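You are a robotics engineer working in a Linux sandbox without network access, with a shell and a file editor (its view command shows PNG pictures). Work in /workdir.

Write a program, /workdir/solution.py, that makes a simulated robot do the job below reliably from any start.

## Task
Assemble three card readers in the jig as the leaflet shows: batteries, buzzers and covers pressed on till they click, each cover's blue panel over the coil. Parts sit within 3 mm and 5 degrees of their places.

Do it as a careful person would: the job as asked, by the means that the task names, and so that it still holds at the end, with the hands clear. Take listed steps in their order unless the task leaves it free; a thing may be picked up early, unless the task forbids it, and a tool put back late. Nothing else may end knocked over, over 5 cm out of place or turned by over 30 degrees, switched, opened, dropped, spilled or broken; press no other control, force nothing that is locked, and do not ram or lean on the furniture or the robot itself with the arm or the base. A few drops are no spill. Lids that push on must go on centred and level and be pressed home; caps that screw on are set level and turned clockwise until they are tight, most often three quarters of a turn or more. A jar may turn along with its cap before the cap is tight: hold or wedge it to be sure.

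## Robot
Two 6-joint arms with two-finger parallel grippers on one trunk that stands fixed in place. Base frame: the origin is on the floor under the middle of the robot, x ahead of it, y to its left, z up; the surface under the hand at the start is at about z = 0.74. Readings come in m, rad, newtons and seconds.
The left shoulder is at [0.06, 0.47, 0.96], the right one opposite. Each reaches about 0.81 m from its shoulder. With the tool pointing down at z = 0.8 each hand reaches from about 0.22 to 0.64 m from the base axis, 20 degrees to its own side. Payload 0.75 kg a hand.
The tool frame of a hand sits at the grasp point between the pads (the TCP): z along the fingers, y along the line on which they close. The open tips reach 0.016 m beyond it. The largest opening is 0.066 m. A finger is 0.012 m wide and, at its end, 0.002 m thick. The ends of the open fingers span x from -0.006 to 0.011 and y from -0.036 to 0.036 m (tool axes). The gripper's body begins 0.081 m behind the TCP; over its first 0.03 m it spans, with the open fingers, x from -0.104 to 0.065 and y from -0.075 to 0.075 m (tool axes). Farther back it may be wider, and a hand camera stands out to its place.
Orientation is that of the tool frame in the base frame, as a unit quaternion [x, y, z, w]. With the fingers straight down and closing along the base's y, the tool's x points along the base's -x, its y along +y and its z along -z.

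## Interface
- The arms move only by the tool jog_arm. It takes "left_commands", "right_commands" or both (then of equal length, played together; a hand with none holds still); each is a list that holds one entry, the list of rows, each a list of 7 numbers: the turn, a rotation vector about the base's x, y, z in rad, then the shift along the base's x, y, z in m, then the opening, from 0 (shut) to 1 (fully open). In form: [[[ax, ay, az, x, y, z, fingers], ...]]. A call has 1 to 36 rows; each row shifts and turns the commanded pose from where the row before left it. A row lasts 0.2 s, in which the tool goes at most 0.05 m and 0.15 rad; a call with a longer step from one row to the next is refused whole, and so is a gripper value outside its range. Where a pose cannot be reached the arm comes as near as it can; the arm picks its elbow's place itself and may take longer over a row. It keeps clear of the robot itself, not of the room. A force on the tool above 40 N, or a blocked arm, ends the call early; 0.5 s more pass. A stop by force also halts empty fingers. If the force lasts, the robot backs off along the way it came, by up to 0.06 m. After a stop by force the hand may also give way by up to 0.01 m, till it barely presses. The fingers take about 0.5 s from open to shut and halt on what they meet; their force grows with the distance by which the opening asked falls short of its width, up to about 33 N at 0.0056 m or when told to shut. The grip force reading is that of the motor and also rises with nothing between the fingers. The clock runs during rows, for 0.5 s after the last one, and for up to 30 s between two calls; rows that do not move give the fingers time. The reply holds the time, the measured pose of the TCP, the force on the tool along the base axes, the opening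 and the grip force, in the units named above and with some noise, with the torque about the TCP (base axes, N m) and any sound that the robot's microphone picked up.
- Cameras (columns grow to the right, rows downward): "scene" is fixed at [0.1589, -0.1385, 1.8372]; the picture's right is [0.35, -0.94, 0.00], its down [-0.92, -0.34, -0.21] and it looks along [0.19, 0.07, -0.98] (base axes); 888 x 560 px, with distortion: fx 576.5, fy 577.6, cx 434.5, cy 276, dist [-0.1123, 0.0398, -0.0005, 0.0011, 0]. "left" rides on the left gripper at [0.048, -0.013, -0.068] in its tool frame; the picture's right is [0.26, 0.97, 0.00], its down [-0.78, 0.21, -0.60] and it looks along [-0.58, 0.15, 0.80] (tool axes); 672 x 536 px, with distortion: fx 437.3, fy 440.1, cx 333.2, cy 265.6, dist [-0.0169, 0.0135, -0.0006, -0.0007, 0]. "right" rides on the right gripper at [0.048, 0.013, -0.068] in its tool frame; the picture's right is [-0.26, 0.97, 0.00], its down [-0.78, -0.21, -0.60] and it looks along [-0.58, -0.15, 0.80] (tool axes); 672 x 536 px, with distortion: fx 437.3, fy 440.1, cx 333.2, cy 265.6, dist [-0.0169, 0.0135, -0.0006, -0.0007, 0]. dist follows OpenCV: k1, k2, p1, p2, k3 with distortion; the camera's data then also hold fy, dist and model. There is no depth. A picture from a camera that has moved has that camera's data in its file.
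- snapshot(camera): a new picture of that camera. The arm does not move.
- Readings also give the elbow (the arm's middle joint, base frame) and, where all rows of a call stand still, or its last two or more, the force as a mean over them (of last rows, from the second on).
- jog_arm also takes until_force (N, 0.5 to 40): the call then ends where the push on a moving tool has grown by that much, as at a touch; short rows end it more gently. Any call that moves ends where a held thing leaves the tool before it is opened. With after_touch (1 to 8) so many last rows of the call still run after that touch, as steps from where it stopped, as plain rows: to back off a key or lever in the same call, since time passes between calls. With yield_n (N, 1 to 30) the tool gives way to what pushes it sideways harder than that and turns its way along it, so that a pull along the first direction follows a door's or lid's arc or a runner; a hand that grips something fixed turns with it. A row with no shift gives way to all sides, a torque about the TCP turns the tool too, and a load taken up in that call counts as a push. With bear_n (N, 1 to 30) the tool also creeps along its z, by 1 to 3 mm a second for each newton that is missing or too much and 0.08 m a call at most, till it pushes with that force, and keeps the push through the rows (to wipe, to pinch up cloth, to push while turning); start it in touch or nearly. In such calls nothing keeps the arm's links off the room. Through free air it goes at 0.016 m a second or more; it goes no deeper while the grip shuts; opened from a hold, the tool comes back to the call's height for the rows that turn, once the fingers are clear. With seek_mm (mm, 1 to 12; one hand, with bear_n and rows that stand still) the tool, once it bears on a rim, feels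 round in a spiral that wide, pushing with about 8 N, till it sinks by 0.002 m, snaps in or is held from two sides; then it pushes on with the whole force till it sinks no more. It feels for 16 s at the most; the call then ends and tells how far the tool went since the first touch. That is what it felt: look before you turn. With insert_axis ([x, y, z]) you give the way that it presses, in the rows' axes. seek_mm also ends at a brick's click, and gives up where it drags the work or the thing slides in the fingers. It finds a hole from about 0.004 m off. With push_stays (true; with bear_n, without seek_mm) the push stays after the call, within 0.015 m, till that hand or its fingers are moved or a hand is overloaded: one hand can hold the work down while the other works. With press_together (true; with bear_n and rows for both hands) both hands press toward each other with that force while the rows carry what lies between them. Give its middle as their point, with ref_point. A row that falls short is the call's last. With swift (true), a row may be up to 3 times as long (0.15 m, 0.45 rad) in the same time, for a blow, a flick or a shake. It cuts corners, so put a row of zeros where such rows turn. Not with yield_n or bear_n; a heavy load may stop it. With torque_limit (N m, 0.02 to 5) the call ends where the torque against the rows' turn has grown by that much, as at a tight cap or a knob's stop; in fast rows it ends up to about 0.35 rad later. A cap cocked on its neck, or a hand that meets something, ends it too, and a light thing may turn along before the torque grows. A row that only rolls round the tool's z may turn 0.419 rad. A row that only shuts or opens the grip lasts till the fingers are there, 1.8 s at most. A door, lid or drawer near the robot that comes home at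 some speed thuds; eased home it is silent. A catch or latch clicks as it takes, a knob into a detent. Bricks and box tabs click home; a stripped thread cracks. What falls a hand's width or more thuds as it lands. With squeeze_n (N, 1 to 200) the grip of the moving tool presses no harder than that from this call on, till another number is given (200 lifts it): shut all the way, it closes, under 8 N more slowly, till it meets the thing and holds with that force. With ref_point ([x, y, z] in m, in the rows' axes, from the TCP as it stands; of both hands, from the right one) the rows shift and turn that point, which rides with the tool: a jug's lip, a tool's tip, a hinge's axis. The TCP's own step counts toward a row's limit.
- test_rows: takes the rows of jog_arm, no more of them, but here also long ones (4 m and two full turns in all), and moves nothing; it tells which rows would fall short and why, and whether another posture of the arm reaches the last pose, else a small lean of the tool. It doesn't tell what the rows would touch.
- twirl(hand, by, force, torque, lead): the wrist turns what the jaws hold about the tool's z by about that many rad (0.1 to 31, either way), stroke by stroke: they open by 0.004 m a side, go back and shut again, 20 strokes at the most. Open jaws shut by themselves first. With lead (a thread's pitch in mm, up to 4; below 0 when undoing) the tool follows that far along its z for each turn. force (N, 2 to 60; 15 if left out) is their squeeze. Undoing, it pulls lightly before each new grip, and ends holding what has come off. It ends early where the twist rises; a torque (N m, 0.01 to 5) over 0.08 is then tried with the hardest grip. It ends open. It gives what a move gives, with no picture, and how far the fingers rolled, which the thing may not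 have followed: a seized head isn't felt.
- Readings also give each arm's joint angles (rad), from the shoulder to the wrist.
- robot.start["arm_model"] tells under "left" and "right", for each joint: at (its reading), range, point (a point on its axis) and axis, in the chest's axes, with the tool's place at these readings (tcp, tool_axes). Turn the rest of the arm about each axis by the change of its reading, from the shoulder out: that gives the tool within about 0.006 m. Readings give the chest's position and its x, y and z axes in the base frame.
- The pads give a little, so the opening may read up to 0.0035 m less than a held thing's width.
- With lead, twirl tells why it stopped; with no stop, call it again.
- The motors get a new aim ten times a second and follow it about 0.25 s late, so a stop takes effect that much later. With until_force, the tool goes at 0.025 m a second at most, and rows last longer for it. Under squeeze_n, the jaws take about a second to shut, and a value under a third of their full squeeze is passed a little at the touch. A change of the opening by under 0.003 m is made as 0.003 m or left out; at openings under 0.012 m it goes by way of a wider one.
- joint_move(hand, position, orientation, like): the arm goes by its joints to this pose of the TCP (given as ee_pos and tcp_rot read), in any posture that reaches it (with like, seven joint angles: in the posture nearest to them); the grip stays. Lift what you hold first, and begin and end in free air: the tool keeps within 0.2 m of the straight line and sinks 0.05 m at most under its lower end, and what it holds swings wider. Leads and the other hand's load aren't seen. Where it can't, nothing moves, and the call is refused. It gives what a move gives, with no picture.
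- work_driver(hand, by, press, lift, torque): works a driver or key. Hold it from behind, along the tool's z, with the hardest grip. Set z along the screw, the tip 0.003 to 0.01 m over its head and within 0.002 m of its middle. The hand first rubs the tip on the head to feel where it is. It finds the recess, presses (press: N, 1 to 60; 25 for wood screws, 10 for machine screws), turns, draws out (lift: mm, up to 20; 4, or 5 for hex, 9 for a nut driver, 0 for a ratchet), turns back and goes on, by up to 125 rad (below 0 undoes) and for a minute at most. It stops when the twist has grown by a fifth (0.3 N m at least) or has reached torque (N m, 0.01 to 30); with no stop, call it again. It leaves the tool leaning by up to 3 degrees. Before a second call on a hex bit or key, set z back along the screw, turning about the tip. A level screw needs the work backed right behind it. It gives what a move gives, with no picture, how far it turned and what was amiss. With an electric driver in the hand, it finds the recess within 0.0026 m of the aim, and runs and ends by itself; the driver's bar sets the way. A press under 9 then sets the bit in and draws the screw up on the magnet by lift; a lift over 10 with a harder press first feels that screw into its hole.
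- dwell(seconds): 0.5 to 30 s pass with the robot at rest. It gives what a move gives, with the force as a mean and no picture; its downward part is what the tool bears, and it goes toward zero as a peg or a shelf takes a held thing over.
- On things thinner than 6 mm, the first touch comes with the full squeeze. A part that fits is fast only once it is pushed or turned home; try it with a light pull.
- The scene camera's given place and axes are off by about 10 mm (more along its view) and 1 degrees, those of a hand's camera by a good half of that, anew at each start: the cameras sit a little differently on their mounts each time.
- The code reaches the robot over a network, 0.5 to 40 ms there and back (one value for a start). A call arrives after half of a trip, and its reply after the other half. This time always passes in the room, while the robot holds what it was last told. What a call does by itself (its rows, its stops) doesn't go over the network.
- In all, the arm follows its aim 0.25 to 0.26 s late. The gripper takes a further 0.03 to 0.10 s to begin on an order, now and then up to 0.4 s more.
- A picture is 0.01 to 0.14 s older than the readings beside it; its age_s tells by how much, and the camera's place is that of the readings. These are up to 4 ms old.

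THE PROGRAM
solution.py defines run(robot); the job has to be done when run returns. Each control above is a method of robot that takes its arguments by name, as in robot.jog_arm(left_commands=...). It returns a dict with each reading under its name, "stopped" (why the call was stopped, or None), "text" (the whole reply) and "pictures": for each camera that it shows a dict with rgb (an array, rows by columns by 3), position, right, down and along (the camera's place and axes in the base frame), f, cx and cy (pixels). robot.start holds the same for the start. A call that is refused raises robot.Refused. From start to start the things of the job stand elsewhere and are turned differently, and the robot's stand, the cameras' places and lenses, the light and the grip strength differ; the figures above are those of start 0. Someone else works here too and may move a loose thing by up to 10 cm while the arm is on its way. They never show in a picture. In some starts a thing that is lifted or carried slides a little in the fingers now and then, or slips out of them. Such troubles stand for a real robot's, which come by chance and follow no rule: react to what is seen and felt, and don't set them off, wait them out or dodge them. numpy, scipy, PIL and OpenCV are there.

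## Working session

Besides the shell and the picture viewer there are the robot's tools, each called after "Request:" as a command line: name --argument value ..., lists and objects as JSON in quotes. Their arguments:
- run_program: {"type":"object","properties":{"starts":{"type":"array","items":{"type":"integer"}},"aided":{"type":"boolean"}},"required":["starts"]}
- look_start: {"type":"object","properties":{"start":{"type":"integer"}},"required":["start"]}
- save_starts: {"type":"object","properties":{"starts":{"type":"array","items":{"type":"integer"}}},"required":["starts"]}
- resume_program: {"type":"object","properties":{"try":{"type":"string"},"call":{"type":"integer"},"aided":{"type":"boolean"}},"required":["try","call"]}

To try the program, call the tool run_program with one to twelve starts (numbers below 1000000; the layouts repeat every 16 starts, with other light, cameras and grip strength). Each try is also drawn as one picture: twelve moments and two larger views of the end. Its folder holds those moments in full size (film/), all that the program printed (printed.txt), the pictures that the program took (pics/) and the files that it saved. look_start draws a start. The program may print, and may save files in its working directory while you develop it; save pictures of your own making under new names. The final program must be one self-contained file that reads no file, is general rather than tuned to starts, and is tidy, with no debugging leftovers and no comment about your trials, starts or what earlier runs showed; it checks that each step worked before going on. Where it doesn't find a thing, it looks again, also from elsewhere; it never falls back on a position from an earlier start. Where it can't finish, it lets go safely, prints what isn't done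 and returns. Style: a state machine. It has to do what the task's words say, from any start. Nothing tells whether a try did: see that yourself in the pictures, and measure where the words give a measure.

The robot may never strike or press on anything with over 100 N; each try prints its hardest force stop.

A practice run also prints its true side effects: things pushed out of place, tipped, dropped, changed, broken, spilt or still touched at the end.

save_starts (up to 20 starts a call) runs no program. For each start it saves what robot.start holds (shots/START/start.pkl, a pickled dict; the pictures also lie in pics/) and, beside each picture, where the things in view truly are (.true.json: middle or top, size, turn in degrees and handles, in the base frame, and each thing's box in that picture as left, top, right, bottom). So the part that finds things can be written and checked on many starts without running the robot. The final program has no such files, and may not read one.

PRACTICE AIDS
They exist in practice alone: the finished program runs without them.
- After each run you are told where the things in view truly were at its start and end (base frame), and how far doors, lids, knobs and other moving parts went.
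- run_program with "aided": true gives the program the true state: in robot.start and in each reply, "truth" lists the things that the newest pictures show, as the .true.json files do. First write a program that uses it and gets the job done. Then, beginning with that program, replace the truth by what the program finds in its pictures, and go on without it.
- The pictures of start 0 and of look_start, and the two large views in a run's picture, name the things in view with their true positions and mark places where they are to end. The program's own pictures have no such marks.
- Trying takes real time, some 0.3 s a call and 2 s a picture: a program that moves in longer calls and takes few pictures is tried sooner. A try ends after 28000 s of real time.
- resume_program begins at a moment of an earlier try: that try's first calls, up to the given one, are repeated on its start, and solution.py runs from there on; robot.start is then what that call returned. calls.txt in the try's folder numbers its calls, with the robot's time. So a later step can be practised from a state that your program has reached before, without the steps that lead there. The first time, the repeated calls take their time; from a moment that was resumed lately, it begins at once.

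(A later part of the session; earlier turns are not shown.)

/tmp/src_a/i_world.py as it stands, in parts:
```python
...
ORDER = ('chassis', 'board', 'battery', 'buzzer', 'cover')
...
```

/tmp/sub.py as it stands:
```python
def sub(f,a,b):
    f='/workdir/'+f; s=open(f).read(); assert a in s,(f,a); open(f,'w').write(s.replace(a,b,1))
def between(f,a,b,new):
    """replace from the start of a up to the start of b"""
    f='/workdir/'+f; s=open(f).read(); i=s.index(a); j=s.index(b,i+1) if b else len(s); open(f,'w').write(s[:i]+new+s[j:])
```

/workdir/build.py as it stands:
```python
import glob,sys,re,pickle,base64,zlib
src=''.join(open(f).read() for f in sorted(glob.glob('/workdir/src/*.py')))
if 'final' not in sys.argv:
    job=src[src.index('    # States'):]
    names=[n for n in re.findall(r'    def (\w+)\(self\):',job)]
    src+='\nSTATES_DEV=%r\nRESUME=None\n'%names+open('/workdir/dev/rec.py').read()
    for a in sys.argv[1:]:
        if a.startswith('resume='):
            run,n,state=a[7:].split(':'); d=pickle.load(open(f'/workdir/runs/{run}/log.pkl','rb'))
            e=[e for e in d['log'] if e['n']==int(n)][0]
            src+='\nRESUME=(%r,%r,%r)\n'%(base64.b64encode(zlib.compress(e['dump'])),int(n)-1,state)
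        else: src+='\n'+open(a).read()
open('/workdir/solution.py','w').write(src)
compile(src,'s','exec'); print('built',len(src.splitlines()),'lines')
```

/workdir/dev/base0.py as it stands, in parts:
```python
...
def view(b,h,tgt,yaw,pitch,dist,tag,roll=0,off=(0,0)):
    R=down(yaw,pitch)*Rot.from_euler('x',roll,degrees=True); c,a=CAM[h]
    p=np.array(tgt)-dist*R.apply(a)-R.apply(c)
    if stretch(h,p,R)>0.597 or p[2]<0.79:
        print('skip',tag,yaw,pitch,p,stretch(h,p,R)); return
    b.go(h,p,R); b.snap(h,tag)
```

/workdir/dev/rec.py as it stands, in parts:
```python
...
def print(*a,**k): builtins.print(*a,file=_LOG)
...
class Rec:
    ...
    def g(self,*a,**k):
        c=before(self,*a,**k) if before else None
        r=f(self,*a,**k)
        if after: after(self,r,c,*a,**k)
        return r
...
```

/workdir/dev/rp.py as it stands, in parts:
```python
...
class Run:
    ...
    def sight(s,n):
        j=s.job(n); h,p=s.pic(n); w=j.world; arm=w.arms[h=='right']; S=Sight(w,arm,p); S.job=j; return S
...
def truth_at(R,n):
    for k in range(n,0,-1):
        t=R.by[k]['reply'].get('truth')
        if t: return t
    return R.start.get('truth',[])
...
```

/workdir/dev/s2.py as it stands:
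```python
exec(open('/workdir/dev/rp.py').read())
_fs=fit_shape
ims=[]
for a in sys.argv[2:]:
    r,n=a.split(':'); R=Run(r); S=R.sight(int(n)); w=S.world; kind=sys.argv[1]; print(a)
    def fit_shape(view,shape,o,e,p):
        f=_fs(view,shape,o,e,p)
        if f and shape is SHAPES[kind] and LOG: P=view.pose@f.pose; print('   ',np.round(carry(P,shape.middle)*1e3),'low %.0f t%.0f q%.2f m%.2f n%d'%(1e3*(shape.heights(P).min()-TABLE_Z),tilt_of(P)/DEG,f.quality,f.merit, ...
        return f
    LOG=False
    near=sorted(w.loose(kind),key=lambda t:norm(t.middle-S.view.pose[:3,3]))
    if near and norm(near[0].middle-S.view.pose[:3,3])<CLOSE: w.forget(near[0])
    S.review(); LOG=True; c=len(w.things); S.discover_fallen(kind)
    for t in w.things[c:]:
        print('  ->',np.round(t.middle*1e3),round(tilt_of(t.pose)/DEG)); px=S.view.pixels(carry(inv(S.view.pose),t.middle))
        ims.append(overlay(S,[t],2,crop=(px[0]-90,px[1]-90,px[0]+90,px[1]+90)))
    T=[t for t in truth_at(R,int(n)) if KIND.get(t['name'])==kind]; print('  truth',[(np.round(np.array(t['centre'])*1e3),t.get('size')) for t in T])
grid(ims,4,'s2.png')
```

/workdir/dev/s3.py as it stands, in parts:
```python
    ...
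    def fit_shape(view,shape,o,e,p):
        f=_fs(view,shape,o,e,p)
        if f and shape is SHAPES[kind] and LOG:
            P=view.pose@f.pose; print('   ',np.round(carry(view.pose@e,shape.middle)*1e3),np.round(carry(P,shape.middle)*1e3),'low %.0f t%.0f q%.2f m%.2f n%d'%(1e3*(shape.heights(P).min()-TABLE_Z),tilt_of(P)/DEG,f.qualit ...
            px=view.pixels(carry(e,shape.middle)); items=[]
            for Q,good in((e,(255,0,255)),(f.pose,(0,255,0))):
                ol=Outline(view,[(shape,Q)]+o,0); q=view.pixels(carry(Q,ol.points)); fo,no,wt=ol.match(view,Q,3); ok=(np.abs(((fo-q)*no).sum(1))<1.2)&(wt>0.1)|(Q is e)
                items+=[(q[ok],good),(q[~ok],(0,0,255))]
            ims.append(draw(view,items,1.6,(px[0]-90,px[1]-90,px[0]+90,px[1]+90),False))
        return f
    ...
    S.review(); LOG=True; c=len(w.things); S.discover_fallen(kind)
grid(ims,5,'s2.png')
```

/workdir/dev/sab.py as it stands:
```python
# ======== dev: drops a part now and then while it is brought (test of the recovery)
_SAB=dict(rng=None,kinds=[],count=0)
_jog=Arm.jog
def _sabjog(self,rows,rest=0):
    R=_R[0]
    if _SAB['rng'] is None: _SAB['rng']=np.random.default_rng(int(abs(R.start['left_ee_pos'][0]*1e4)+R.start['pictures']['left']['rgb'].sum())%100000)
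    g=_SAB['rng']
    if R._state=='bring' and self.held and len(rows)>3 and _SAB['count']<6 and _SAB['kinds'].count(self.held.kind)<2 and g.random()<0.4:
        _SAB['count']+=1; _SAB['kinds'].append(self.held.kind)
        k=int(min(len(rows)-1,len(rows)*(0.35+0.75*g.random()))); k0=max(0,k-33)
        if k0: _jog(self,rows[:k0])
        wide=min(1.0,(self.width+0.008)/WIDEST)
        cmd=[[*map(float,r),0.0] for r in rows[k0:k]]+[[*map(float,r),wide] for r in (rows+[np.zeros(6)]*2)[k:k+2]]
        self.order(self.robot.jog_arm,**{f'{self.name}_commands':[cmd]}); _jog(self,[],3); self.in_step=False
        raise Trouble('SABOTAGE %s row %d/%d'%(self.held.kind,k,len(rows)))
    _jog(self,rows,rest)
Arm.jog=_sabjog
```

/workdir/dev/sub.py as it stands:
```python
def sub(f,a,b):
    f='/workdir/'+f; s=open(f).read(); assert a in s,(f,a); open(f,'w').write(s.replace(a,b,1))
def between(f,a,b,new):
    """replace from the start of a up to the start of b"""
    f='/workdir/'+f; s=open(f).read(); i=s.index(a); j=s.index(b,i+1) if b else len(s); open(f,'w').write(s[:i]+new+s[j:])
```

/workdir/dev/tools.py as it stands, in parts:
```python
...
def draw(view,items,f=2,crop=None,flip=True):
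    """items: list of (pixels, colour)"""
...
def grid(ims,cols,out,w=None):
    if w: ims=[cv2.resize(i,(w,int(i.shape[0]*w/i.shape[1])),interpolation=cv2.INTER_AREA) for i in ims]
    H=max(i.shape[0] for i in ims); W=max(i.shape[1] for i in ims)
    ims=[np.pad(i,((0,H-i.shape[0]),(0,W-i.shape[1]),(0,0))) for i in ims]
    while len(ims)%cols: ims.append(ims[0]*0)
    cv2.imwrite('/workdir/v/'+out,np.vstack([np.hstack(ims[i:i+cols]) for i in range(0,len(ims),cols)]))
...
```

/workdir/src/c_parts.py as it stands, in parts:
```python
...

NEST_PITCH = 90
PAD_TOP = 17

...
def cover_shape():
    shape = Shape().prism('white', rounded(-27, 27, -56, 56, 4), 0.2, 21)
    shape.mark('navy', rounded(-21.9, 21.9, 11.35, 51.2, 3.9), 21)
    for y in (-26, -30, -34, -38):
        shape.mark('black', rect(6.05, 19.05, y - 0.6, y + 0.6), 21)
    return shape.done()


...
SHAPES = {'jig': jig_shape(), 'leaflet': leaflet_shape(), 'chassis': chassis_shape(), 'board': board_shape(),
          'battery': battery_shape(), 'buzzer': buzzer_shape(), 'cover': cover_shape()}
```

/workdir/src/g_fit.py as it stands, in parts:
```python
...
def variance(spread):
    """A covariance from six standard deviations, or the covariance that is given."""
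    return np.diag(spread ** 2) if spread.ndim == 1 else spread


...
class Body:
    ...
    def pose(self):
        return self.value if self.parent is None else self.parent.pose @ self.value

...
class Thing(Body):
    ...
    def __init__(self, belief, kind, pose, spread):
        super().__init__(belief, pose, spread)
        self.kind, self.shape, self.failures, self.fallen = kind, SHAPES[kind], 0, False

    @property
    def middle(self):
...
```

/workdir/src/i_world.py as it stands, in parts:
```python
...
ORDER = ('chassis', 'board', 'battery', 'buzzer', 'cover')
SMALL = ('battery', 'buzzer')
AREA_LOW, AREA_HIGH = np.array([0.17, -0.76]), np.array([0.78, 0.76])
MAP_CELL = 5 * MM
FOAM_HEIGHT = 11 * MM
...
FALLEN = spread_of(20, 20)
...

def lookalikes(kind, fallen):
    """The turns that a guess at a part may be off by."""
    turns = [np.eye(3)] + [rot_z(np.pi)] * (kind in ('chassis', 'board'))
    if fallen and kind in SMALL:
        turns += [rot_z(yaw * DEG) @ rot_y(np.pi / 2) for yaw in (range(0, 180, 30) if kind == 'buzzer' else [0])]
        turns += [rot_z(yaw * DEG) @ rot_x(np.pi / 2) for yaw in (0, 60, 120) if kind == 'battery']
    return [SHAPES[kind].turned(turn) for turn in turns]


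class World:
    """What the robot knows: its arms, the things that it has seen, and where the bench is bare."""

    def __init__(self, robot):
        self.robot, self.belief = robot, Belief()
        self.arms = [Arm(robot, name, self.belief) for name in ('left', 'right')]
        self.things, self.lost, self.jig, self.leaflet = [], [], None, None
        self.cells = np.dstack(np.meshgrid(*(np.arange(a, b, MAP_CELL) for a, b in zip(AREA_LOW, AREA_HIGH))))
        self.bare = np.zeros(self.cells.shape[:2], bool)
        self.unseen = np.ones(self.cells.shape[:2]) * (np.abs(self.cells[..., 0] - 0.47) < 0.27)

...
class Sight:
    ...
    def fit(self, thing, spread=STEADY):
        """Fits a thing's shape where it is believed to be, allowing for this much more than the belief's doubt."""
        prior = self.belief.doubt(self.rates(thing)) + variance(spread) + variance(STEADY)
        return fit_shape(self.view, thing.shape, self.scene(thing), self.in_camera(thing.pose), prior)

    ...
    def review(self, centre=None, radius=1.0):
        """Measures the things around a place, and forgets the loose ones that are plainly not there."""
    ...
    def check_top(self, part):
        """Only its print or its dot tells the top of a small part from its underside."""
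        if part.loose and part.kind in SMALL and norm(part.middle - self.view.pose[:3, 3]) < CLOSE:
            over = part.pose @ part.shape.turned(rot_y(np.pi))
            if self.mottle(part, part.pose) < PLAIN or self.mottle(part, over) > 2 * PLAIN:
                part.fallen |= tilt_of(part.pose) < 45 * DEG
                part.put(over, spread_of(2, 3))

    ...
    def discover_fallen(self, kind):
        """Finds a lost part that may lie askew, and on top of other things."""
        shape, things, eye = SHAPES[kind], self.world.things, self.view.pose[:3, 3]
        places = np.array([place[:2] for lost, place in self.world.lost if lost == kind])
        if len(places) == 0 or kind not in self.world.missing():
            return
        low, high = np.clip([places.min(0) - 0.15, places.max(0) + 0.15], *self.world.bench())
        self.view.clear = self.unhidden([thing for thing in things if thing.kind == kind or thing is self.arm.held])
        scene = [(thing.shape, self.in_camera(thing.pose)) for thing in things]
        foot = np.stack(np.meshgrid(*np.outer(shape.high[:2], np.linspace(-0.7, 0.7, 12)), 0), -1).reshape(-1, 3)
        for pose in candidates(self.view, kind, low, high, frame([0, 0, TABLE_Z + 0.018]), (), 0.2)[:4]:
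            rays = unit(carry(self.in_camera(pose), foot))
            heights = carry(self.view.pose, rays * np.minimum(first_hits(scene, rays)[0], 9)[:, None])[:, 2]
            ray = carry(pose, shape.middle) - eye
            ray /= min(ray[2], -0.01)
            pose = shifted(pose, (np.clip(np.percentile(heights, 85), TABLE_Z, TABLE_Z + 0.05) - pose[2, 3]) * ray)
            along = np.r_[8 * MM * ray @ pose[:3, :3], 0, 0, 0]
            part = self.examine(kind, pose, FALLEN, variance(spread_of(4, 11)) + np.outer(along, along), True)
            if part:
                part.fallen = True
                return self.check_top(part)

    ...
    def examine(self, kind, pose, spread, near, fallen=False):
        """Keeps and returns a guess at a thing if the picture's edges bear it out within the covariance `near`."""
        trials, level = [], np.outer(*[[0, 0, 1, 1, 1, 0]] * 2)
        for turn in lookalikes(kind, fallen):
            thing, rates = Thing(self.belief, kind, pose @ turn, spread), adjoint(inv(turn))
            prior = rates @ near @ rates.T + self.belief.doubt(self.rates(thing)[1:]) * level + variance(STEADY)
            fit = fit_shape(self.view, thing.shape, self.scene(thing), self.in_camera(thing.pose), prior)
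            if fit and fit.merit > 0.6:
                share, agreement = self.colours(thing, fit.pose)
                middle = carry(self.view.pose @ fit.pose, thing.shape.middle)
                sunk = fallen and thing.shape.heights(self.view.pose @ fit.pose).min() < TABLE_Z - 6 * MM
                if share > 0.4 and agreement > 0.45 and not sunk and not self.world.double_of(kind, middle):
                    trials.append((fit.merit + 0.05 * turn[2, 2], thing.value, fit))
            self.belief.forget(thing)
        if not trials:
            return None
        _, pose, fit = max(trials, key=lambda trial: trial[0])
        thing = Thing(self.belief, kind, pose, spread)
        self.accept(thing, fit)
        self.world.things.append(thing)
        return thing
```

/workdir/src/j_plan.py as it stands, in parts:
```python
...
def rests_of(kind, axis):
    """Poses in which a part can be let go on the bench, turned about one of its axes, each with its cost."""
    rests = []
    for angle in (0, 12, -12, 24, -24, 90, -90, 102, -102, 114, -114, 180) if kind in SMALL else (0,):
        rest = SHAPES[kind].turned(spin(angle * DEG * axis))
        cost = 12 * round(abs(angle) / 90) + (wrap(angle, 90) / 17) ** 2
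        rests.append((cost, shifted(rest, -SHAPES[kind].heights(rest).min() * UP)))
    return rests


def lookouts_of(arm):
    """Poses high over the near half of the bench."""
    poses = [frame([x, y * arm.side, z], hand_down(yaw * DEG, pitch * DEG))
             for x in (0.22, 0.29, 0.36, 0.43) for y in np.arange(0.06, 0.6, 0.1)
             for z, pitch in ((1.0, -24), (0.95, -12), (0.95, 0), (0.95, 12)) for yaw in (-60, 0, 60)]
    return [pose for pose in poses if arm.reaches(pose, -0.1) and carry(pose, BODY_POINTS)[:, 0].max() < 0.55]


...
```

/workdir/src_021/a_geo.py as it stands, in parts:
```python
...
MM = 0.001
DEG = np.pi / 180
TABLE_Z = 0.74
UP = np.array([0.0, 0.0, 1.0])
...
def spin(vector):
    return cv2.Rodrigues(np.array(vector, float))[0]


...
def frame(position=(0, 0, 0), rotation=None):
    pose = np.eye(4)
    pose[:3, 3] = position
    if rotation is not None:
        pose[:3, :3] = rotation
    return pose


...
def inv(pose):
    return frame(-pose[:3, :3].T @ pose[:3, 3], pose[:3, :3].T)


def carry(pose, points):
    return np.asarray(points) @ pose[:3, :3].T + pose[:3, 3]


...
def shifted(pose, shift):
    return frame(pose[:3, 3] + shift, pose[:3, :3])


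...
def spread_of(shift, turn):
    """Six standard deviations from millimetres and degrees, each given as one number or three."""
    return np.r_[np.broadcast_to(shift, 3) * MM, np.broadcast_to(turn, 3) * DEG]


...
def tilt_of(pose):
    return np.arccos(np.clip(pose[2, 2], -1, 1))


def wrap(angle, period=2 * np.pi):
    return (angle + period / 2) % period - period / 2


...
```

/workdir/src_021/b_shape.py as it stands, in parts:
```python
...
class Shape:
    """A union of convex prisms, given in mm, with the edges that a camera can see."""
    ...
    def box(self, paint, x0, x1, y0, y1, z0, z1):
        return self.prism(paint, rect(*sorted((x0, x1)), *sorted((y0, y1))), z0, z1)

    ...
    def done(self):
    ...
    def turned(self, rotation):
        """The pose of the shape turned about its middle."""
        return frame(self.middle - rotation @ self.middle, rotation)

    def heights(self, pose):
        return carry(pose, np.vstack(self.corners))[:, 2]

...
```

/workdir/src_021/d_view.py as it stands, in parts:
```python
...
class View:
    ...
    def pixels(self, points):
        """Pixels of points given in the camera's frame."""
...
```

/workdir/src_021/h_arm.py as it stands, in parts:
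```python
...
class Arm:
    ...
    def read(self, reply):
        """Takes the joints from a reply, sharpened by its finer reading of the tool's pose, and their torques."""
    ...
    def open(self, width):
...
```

View /workdir/v/s2.png

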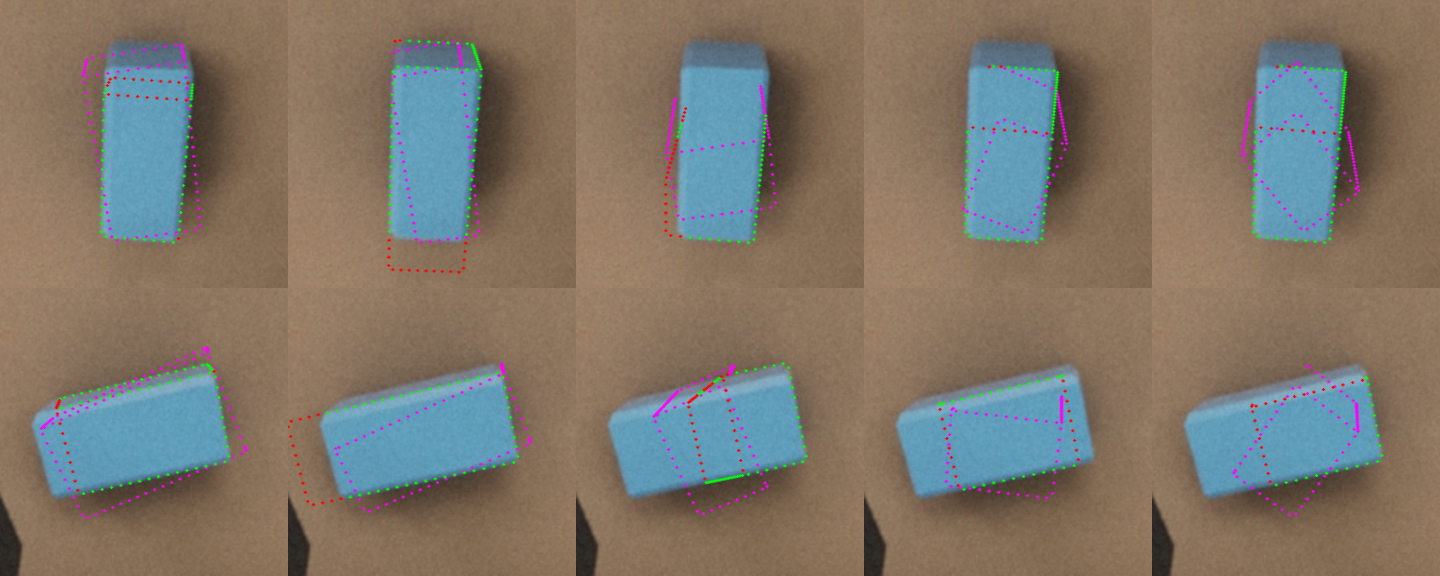

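```bash
cd /workdir && export OMP_NUM_THREADS=1 OPENBLAS_NUM_THREADS=1 && cp src_021/c_parts.py src/c_parts.py && python3 - <<'E'
exec(open('dev/sub.py').read())
W='src/i_world.py'; P='src/j_plan.py'
sub('src/b_shape.py','''    def heights(self, pose):''','''    def resting(self, rotation):
        """The same, with its lowest point at the height of zero."""
        return shifted(self.turned(rotation), -self.heights(self.turned(rotation)).min() * UP)

    def heights(self, pose):''')
between(P,"    rests = []\n    for angle in (0, 12","\n\ndef lookouts_of",'''    angles = (0, 12, -12, 24, -24, 90, -90, 102, -102, 114, -114, 180) if kind in SMALL else (0,)
    return [(12 * round(abs(angle) / 90) + (wrap(angle, 90) / 17) ** 2, SHAPES[kind].resting(spin(angle * DEG * axis)))
            for angle in angles]
''')
between(W,"def lookalikes","\n\nclass World",'''def lookalikes(kind, fallen):
    """The poses in which a part may lie, in the frame of a guess at it."""
    turns = [(0, 0, 0)] + [(0, 0, 180)] * (kind in ('chassis', 'board'))
    if fallen and kind == 'battery':
        turns += [(0, 90, 0), (0, -90, 0), (90, 0, 0), (90, 0, 60), (90, 0, 120)]
    if fallen and kind == 'buzzer':
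        turns += [(0, 90, yaw) for yaw in range(0, 180, 30)]
    turns = Rotation.from_euler('xyz', turns, degrees=True).as_matrix()
    return [SHAPES[kind].resting(turn) if turn[2, 2] < 0.5 else frame(rotation=turn) for turn in turns]
''')
sub(W,"trials.append((fit.merit + 0.05 * turn[2, 2], thing.value, fit))","trials.append((fit.merit - 15 * carry(turn, thing.shape.middle)[2], thing.value, fit))")
sub(W,'''            along = np.r_[8 * MM * ray @ pose[:3, :3], 0, 0, 0]
            part = self.examine(kind, pose, FALLEN, variance(spread_of(4, 11)) + np.outer(along, along), True)
''','''            uneven = np.clip(np.ptp(np.maximum(heights, TABLE_Z)) / 0.01, 0.2 if kind in SMALL else 1, 1)
            along = np.r_[8 * MM * uneven * ray @ pose[:3, :3], 0, 0, 0]
            near = spread_of((4, 4, 4 * uneven), (11 * uneven, 11 * uneven, 11))
            part = self.examine(kind, pose, FALLEN, variance(near) + np.outer(along, along), True)
''')
sub(W,"np.linspace(-0.7, 0.7, 12)","np.linspace(-0.8, 0.8, 12)")
E
sed -i 's/grid(ims,5,/grid(ims,6,/; s/draw(view,items,1.6/draw(view,items,1.35/' dev/s3.py; python3 dev/s3.py battery 021_start110:511 021_start110:582 021_start110:572 021_start101:471
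```

```text
021_start110:511
    [ 430. -131.  747.] [ 431. -131.  747.] low -0 t0 q0.35 m0.35 n86
    [ 430. -131.  749.] [ 429. -130.  749.] low -0 t87 q0.40 m0.39 n120
    [ 430. -131.  749.] [ 430. -130.  749.] low -0 t90 q0.55 m0.55 n119
    [ 430. -131.  756.] [ 432. -132.  754.] low -2 t88 q0.40 m0.39 n165
    [ 430. -131.  756.] [ 428. -127.  762.] low 5 t85 q0.60 m0.55 n118
    [ 430. -131.  756.] [ 429. -132.  753.] low -3 t92 q0.45 m0.40 n107
    [ 433. -147.  747.] [ 435. -145.  747.] low -0 t2 q0.16 m0.16 n86
    [ 433. -147.  749.] [ 431. -133.  751.] low 2 t87 q0.32 m0.29 n122
    [ 433. -147.  749.] [ 431. -134.  751.] low 2 t89 q0.33 m0.29 n120
    [ 433. -147.  756.] [ 435. -146.  756.] low -1 t90 q0.17 m0.16 n147
    [ 433. -147.  756.] [ 432. -146.  756.] low 0 t92 q0.25 m0.24 n106
    [ 433. -147.  756.] [ 433. -139.  756.] low -0 t92 q0.29 m0.26 n106
021_start110:582
    [ 430. -129.  747.] [ 429. -131.  743.] low -5 t3 q0.41 m0.38 n108
    [ 430. -129.  749.] [ 429. -131.  750.] low 0 t91 q0.67 m0.67 n148
    [ 430. -129.  749.] [ 430. -131.  749.] low -1 t82 q0.57 m0.53 n139
    [ 430. -129.  756.] [ 429. -130.  756.] low -0 t90 q0.28 m0.27 n135
    [ 430. -129.  756.] [ 424. -126.  759.] low 3 t87 q0.71 m0.68 n99
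    [ 430. -129.  756.] [ 429. -128.  756.] low -1 t86 q0.27 m0.25 n146
021_start110:572
    [563. -63. 779.] [563. -53. 757.] low 9 t7 q0.98 m0.95 n53
    [563. -63. 781.] [559. -65. 778.] low 28 t84 q0.30 m0.29 n180
    [563. -63. 781.] [557. -73. 791.] low 40 t81 q0.47 m0.45 n193
    [563. -63. 788.] [559. -62. 808.] low 49 t79 q0.11 m0.09 n245
    [563. -63. 788.] [563. -73. 785.] low 26 t78 q0.11 m0.09 n89
    [563. -63. 788.] [561. -69. 778.] low 21 t83 q0.29 m0.27 n156
021_start101:471
    [511.  81. 747.] [508.  80. 747.] low -0 t0 q1.00 m0.99 n132
    [511.  81. 749.] [507.  82. 750.] low 0 t84 q0.73 m0.69 n164
    [511.  81. 749.] [507.  83. 751.] low 1 t91 q0.62 m0.61 n190
    [511.  81. 756.] [503.  74. 756.] low -1 t95 q0.24 m0.20 n142
    [511.  81. 756.] [492.  92. 757.] low 0 t93 q0.26 m0.17 n122
    [511.  81. 756.] [499.  87. 755.] low -1 t91 q0.23 m0.14 n144
```

View /workdir/v/s2.png

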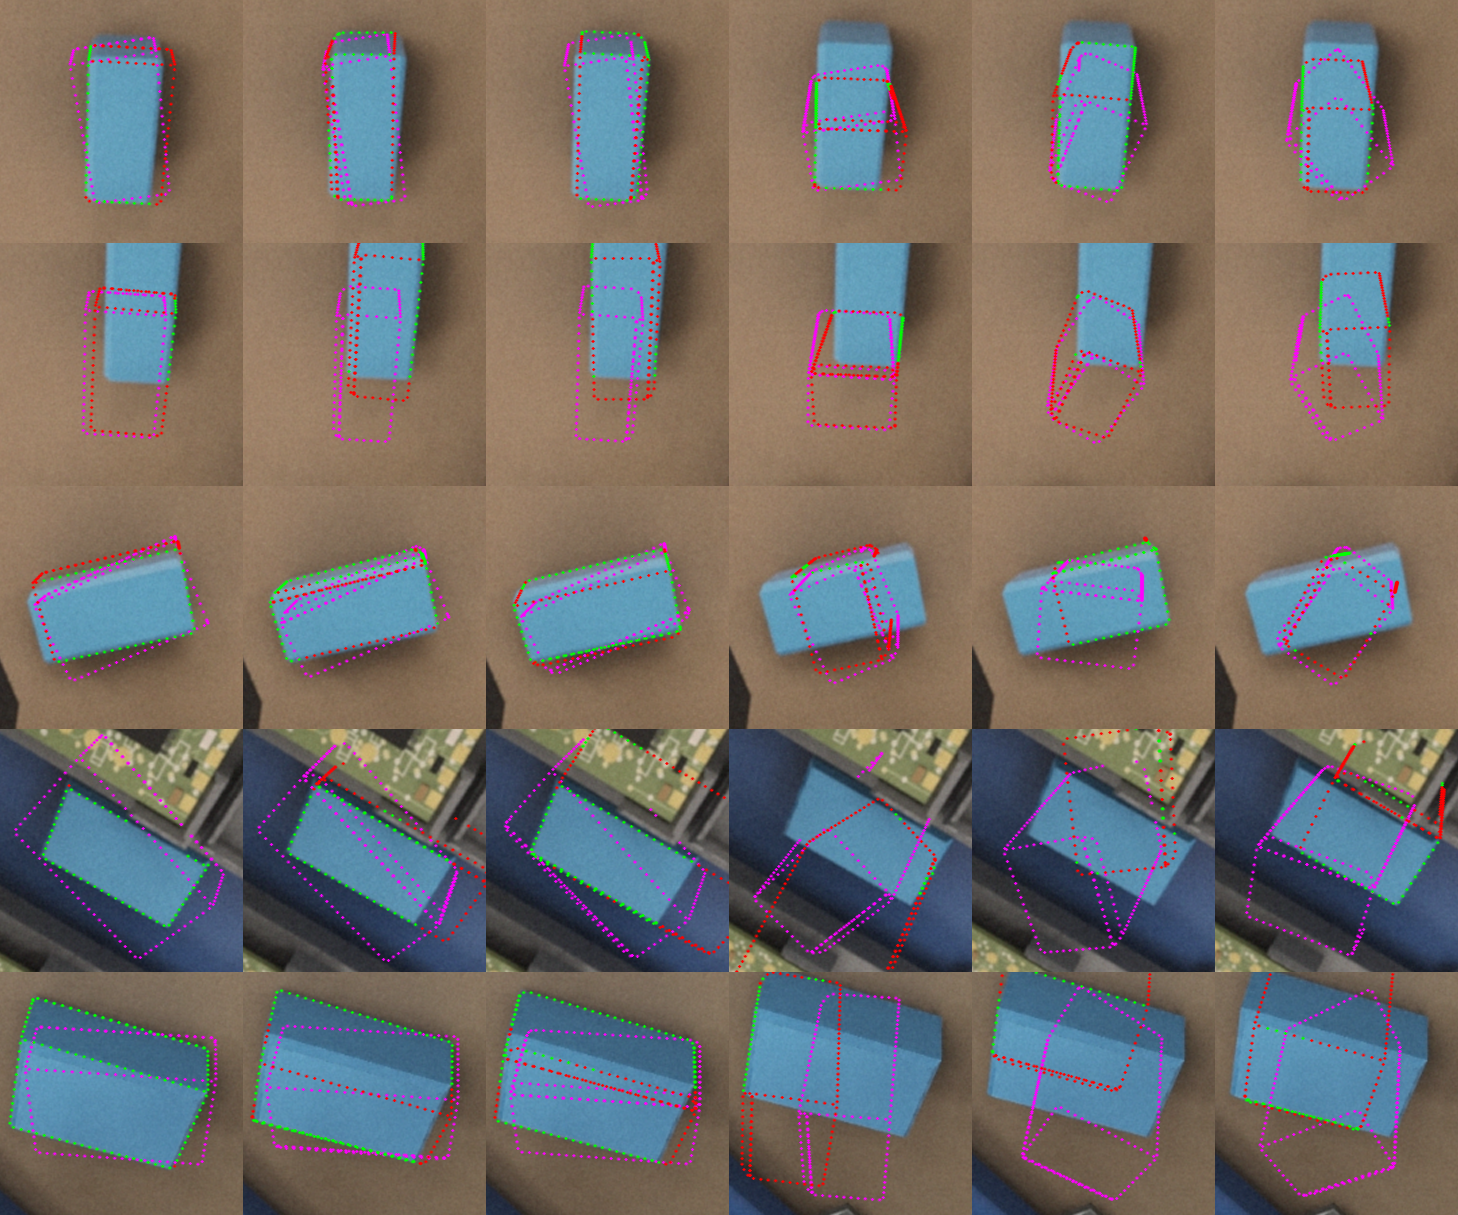

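```bash
cd /workdir && export OMP_NUM_THREADS=1 OPENBLAS_NUM_THREADS=1 && cat > dev/s4.py <<'E'
exec(open('/workdir/dev/rp.py').read())
ims=[]
for r,n,c in (('021_start110',511,None),('021_start110',507,None),('021_start110',582,None),('021_start110',688,None)):
    R=Run(r); S=R.sight(n); S.review()
    px=S.view.pixels(carry(inv(S.view.pose),[0.430,-0.130,0.749])); print([t for t in truth_at(R,n) if 'batt' in t['name']][1]) if n==511 else 0
    ims.append(draw(S.view,[],4.4,(px[0]-80,px[1]-75,px[0]+80,px[1]+75),False))
grid(ims,2,'s2.png')
E
python3 dev/s4.py
```

```text
{'name': 'battery pack', 'centre': [0.424, -0.13, 0.749], 'size': [0.018, 0.032, 0.015], 'yaw': 76.0, 'tilt': 90, 'foot_top_z': [0.74, 0.758]}
```

View /workdir/v/s2.png

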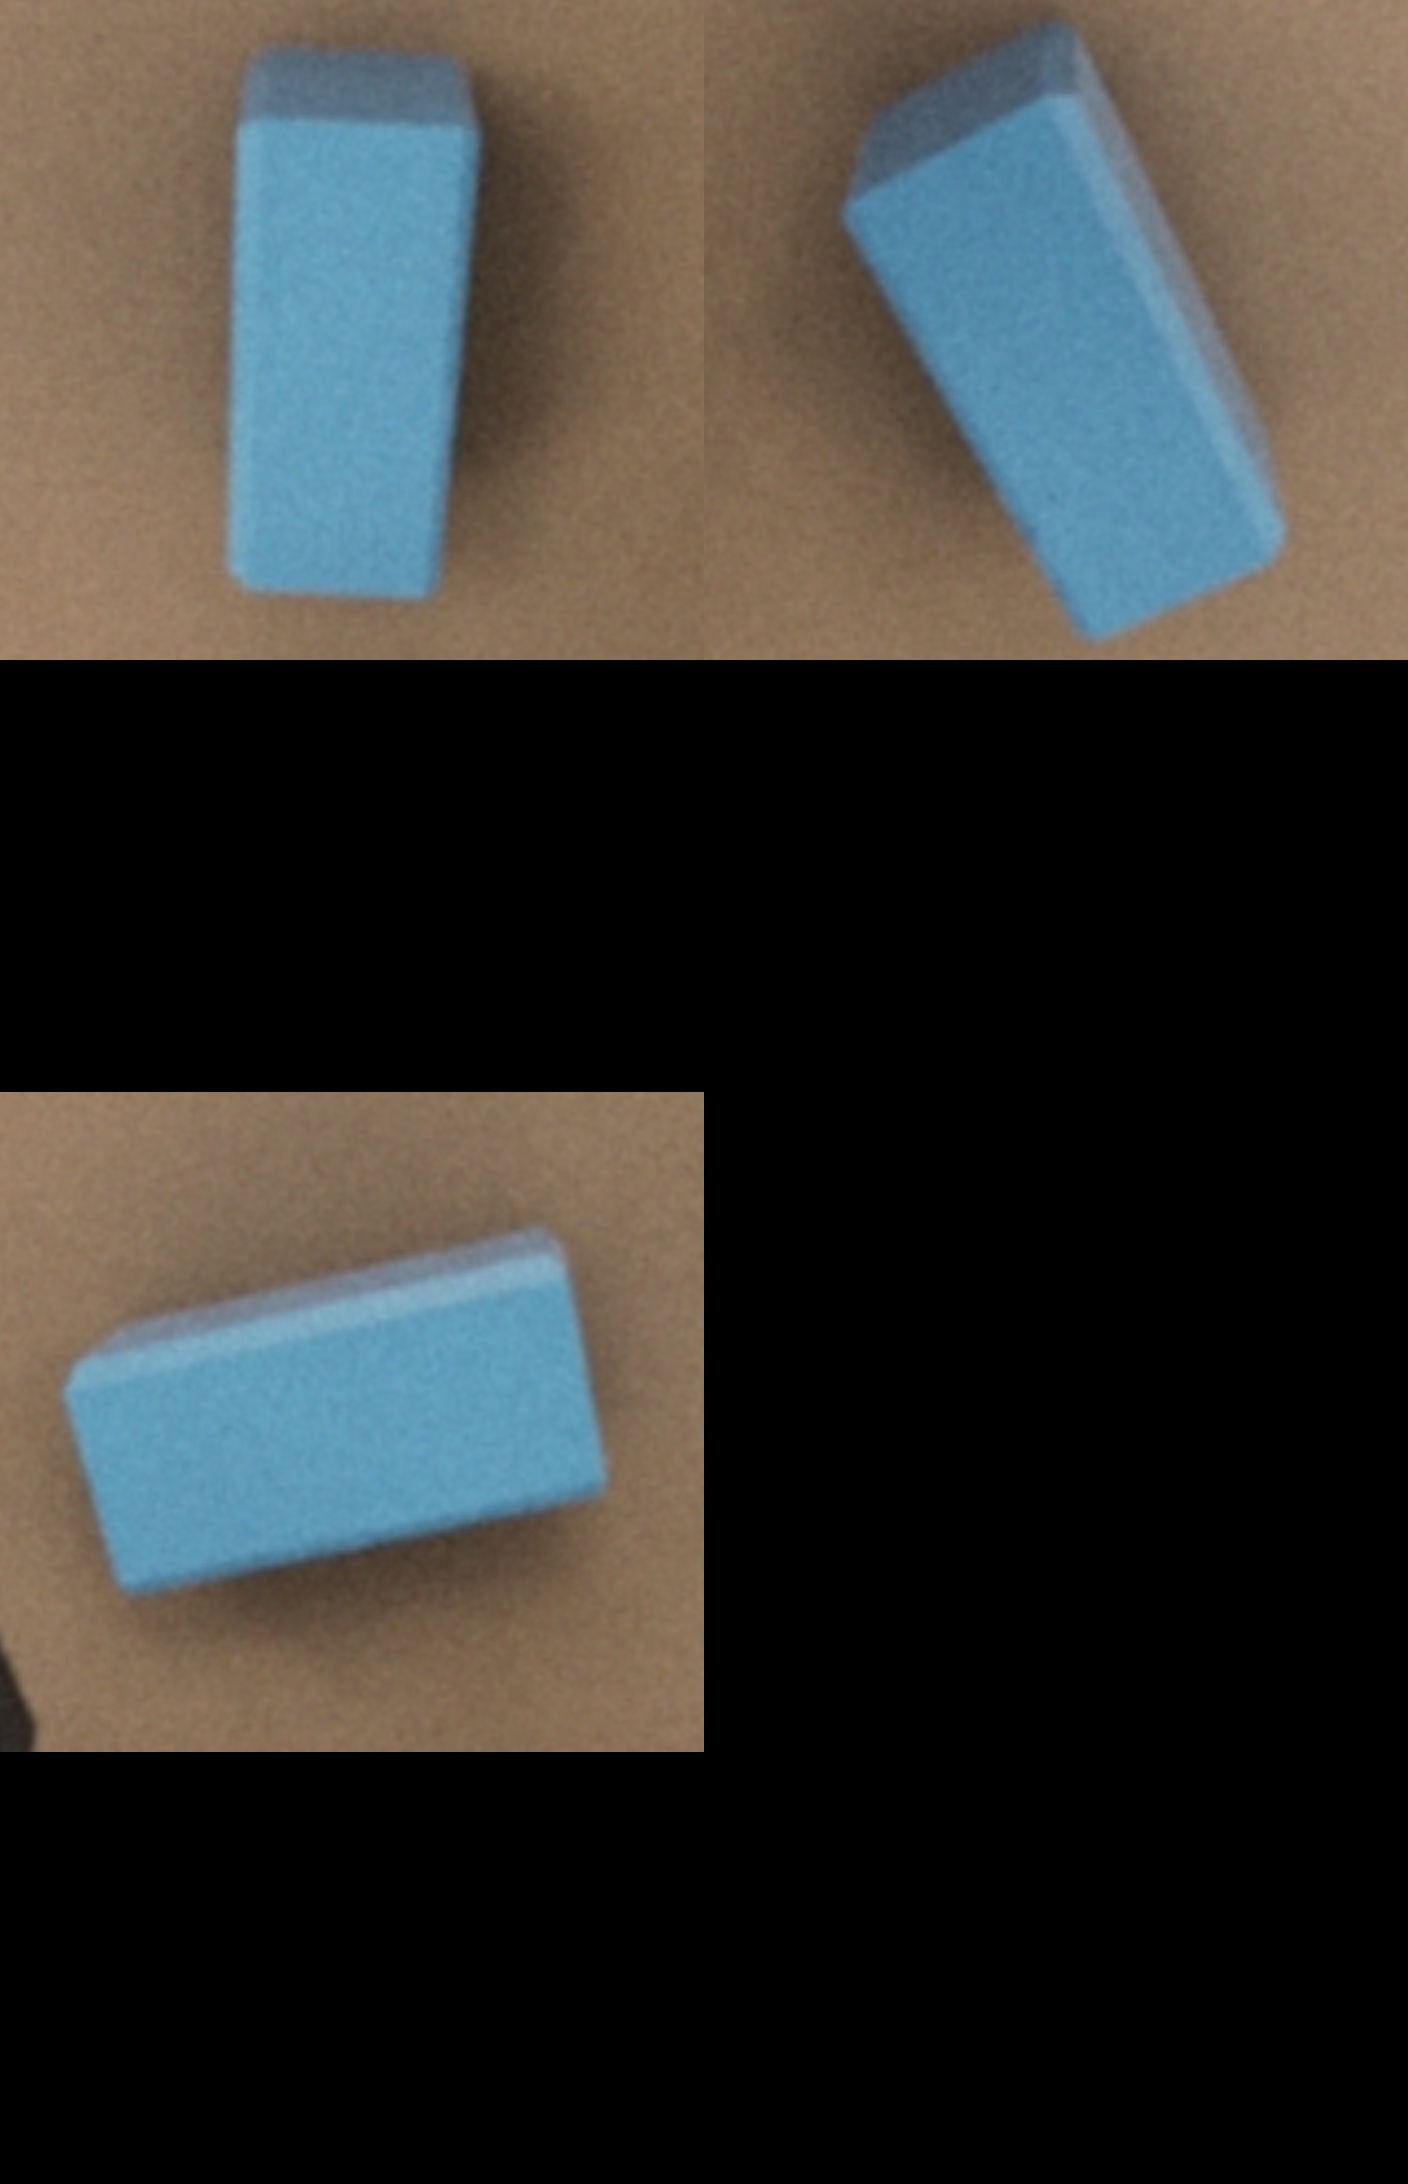

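```bash
cd /workdir && export OMP_NUM_THREADS=1 OPENBLAS_NUM_THREADS=1 && python3 - <<'E'
exec(open('dev/sub.py').read())
W='src/i_world.py'; G='src/g_fit.py'
sub('src/c_parts.py',"'cover': cover_shape()}\n","'cover': cover_shape()}\nTUMBLED_SHAPES = {**SHAPES, 'battery': Shape().box('sky', -9, 9, -16, 16, 0.2, 14.6).done()}\n")
sub(G,'''        self.kind, self.shape, self.failures, self.fallen = kind, SHAPES[kind], 0, False

''','''        self.kind, self.failures, self.fallen = kind, 0, False

    @property
    def tumbled(self):
        return self.pose[2, 2] < np.cos(45 * DEG)

    @property
    def shape(self):
        return (TUMBLED_SHAPES if self.kind in SMALL and self.tumbled else SHAPES)[self.kind]

''')
sub(W,"SMALL = ('battery', 'buzzer')\n","")
sub('src/c_parts.py',"NEST_PITCH = 90\n","SMALL = ('battery', 'buzzer')\nNEST_PITCH = 90\n")
sub(W,"(0, 90, 0), (0, -90, 0), (90, 0, 0)","(0, 90, 0), (90, 0, 0)")
sub(W,"part.fallen |= tilt_of(part.pose) < 45 * DEG","part.fallen |= not part.tumbled")
E
sed -i 's/grid(ims,6,/grid(ims,5,/; s/shape is SHAPES\[kind\]/shape in (SHAPES[kind],TUMBLED_SHAPES[kind])/' dev/s3.py dev/s2.py; cat >> dev/s3.py <<'E'
E
sed -i 's/^grid(ims,5/    for t in w.things[c:]: f=S.fit(t); print("  ->",np.round(t.middle*1e3),round(tilt_of(t.pose)\/DEG),"refit q%.2f"%f.quality,S.colours(t))\ngrid(ims,5/' dev/s3.py;  python3 dev/s3.py battery 021_start110:511 021_start110:507 021_start110:582 021_start110:572 021_start101:471 021_start107:627 | cut -c1-120
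```

```text
021_start110:511
    [ 430. -131.  747.] [ 431. -131.  747.] low -0 t0 q0.35 m0.35 n86
    [ 430. -131.  749.] [ 429. -130.  749.] low 0 t90 q0.79 m0.79 n82
    [ 430. -131.  756.] [ 431. -131.  756.] low -1 t90 q0.38 m0.37 n90
    [ 430. -131.  756.] [ 429. -130.  756.] low -1 t92 q0.46 m0.45 n89
    [ 430. -130.  756.] [ 429. -131.  755.] low -2 t92 q0.46 m0.41 n87
    [ 429. -130.  750.] [ 429. -130.  749.] low 0 t90 q0.75 m0.75 n81
  -> [ 429. -130.  750.] 90 refit q0.75 (np.float64(1.0), np.float64(0.9380551043111744))
021_start110:507
021_start110:582
    [ 430. -129.  747.] [ 429. -131.  743.] low -5 t3 q0.41 m0.38 n108
    [ 430. -129.  749.] [ 429. -131.  750.] low 0 t90 q0.75 m0.74 n99
    [ 430. -129.  756.] [ 421. -125.  756.] low -0 t89 q0.28 m0.26 n68
    [ 430. -129.  756.] [ 425. -126.  756.] low -1 t88 q0.58 m0.56 n86
    [ 430. -128.  756.] [ 429. -125.  757.] low -0 t87 q0.48 m0.46 n98
    [ 428. -131.  750.] [ 428. -130.  751.] low 1 t90 q0.76 m0.76 n109
  -> [ 428. -131.  750.] 90 refit q0.76 (np.float64(1.0), np.float64(0.9049531955865554))
021_start110:572
    [563. -63. 779.] [563. -53. 757.] low 9 t7 q0.98 m0.95 n53
    [563. -63. 781.] [564. -51. 757.] low 4 t72 q0.76 m0.72 n56
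    [564. -63. 788.] [559. -77. 810.] low 50 t101 q0.17 m0.13 n232
    [564. -63. 788.] [561. -70. 783.] low 25 t86 q0.26 m0.24 n107
    [563. -63. 788.] [563. -62. 764.] low 8 t91 q0.49 m0.45 n53
    [563. -53. 756.] [563. -53. 756.] low 8 t173 q0.98 m0.98 n52
  -> [563. -53. 756.] 173 refit q0.98 (np.float64(0.7050847457627119), np.float64(0.875202691146674))
021_start101:471
    [511.  81. 747.] [508.  80. 747.] low -0 t0 q1.00 m0.99 n132
    [511.  82. 749.] [508.  81. 748.] low -1 t92 q0.59 m0.58 n113
    [512.  82. 756.] [502.  74. 756.] low -1 t93 q0.25 m0.22 n114
    [511.  82. 756.] [509.  82. 756.] low -0 t91 q0.14 m0.13 n117
    [511.  81. 756.] [499.  85. 755.] low -1 t91 q0.19 m0.15 n134
    [508.  80. 747.] [509.  79. 745.] low -2 t177 q0.86 m0.86 n109
  -> [508.  80. 747.] 179 refit q0.86 (np.float64(1.0), np.float64(0.8499500122782087))
021_start107:627
    [336. 106. 747.] [339. 105. 746.] low -1 t0 q1.00 m1.00 n64
    [336. 106. 749.] [339. 107. 745.] low -4 t90 q0.64 m0.62 n59
    [336. 106. 756.] [335. 108. 756.] low 0 t90 q0.25 m0.25 n96
    [336. 106. 756.] [343. 102. 755.] low -1 t86 q0.47 m0.45 n112
    [336. 106. 756.] [337. 106. 760.] low 4 t90 q0.76 m0.74 n55
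    [339. 105. 746.] [339. 105. 746.] low -1 t179 q1.00 m1.00 n64
  -> [339. 105. 746.] 179 refit q1.00 (np.float64(1.0), np.float64(0.9525680707479027))
```

```bash
cd /workdir && export OMP_NUM_THREADS=1 OPENBLAS_NUM_THREADS=1 && python3 - <<'E'
exec(open('dev/sub.py').read())
sub('dev/sab.py',"    g=_SAB['rng']\n","""    g=_SAB['rng']
    if 'plan' not in _SAB: _SAB['plan']=[k for k,p in zip(ORDER,(0.3,0.4,0.8,0.8,0.7)) if g.random()<p]; print('PLAN',_SAB['plan'])
""")
sub('dev/sab.py',"_SAB['count']<6 and _SAB['kinds'].count(self.held.kind)<2 and g.random()<0.4","self.held.kind in _SAB['plan'] and self.held.kind not in _SAB['kinds'] and g.random()<0.55")
E
python3 dev/p2.py 021_start104:275 021_start106:117 021_start108:285; RE=1 python3 dev/p2.py 021_start110:572 021_start110:511 021_start107:627  021_start103:634 021_start103:740; python3 build.py dev/sab.py
```

```text
021_start104:275 275 board [(array([313., 384., 757.]), 0), (array([476.,  73., 779.]), 12)]
   4.1s cost 21.8 left [300.  40.] w56 odd0.6 lean 3 closing 2 turn 0 rest 0 open 0.066
021_start106:117 117 chassis [(array([571., 306., 749.]), 0), (array([441.,  43., 769.]), 9)]
   3.5s cost 23.5 left [430. 210.] w54 odd4.0 lean 5 closing -3 turn 0 rest 0 open 0.066
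021_start108:285 285 board [(array([319., 230., 757.]), 0), (array([319., 152., 756.]), 0), (array([470., -45., 768.]), 34)]
   4.2s cost 22.8 right [270. -90.] w56 odd0.1 lean 1 closing -1 turn 0 rest 0 open 0.064
021_start110:572 572 battery [(array([ 431., -133.,  730.]), 8), (array([563., -53., 756.]), 173)]
   1.9s cost 37.9 right [380. -10.] w32 odd4.1 lean 25 closing -10 turn 180 rest 114 open 0.04
021_start110:511 511 battery [(array([ 453., -211.,  747.]), 0), (array([463., -51., 747.]), 0), (array([ 429., -130.,  750.]), 90)]
   1.7s cost 26.9 right [340.  20.] w32 odd0.0 lean 20 closing -0 turn 90 rest 24 open 0.044
021_start107:627 627 battery [(array([339., 105., 747.]), 180)]
   1.6s cost 36.7 left [340. 170.] w18 odd0.3 lean 30 closing -0 turn 180 rest 102 open 0.030000000000000002
021_start103:634 634 buzzer [(array([ 386., -135.,  747.]), 0), (array([ 326., -292.,  747.]), 0), (array([ 513., -238.,  779.]), 91)]
   0.9s cost 25.8 right [280. -70.] w16 odd0.3 lean 21 closing -2 turn 90 rest 24 open 0.028
021_start103:740 740 buzzer [(array([ 467., -186.,  756.]), 179)]
   2.3s cost 36.8 right [320. -50.] w16 odd0.3 lean 30 closing -1 turn 180 rest 114 open 0.028
built 2535 lines
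```

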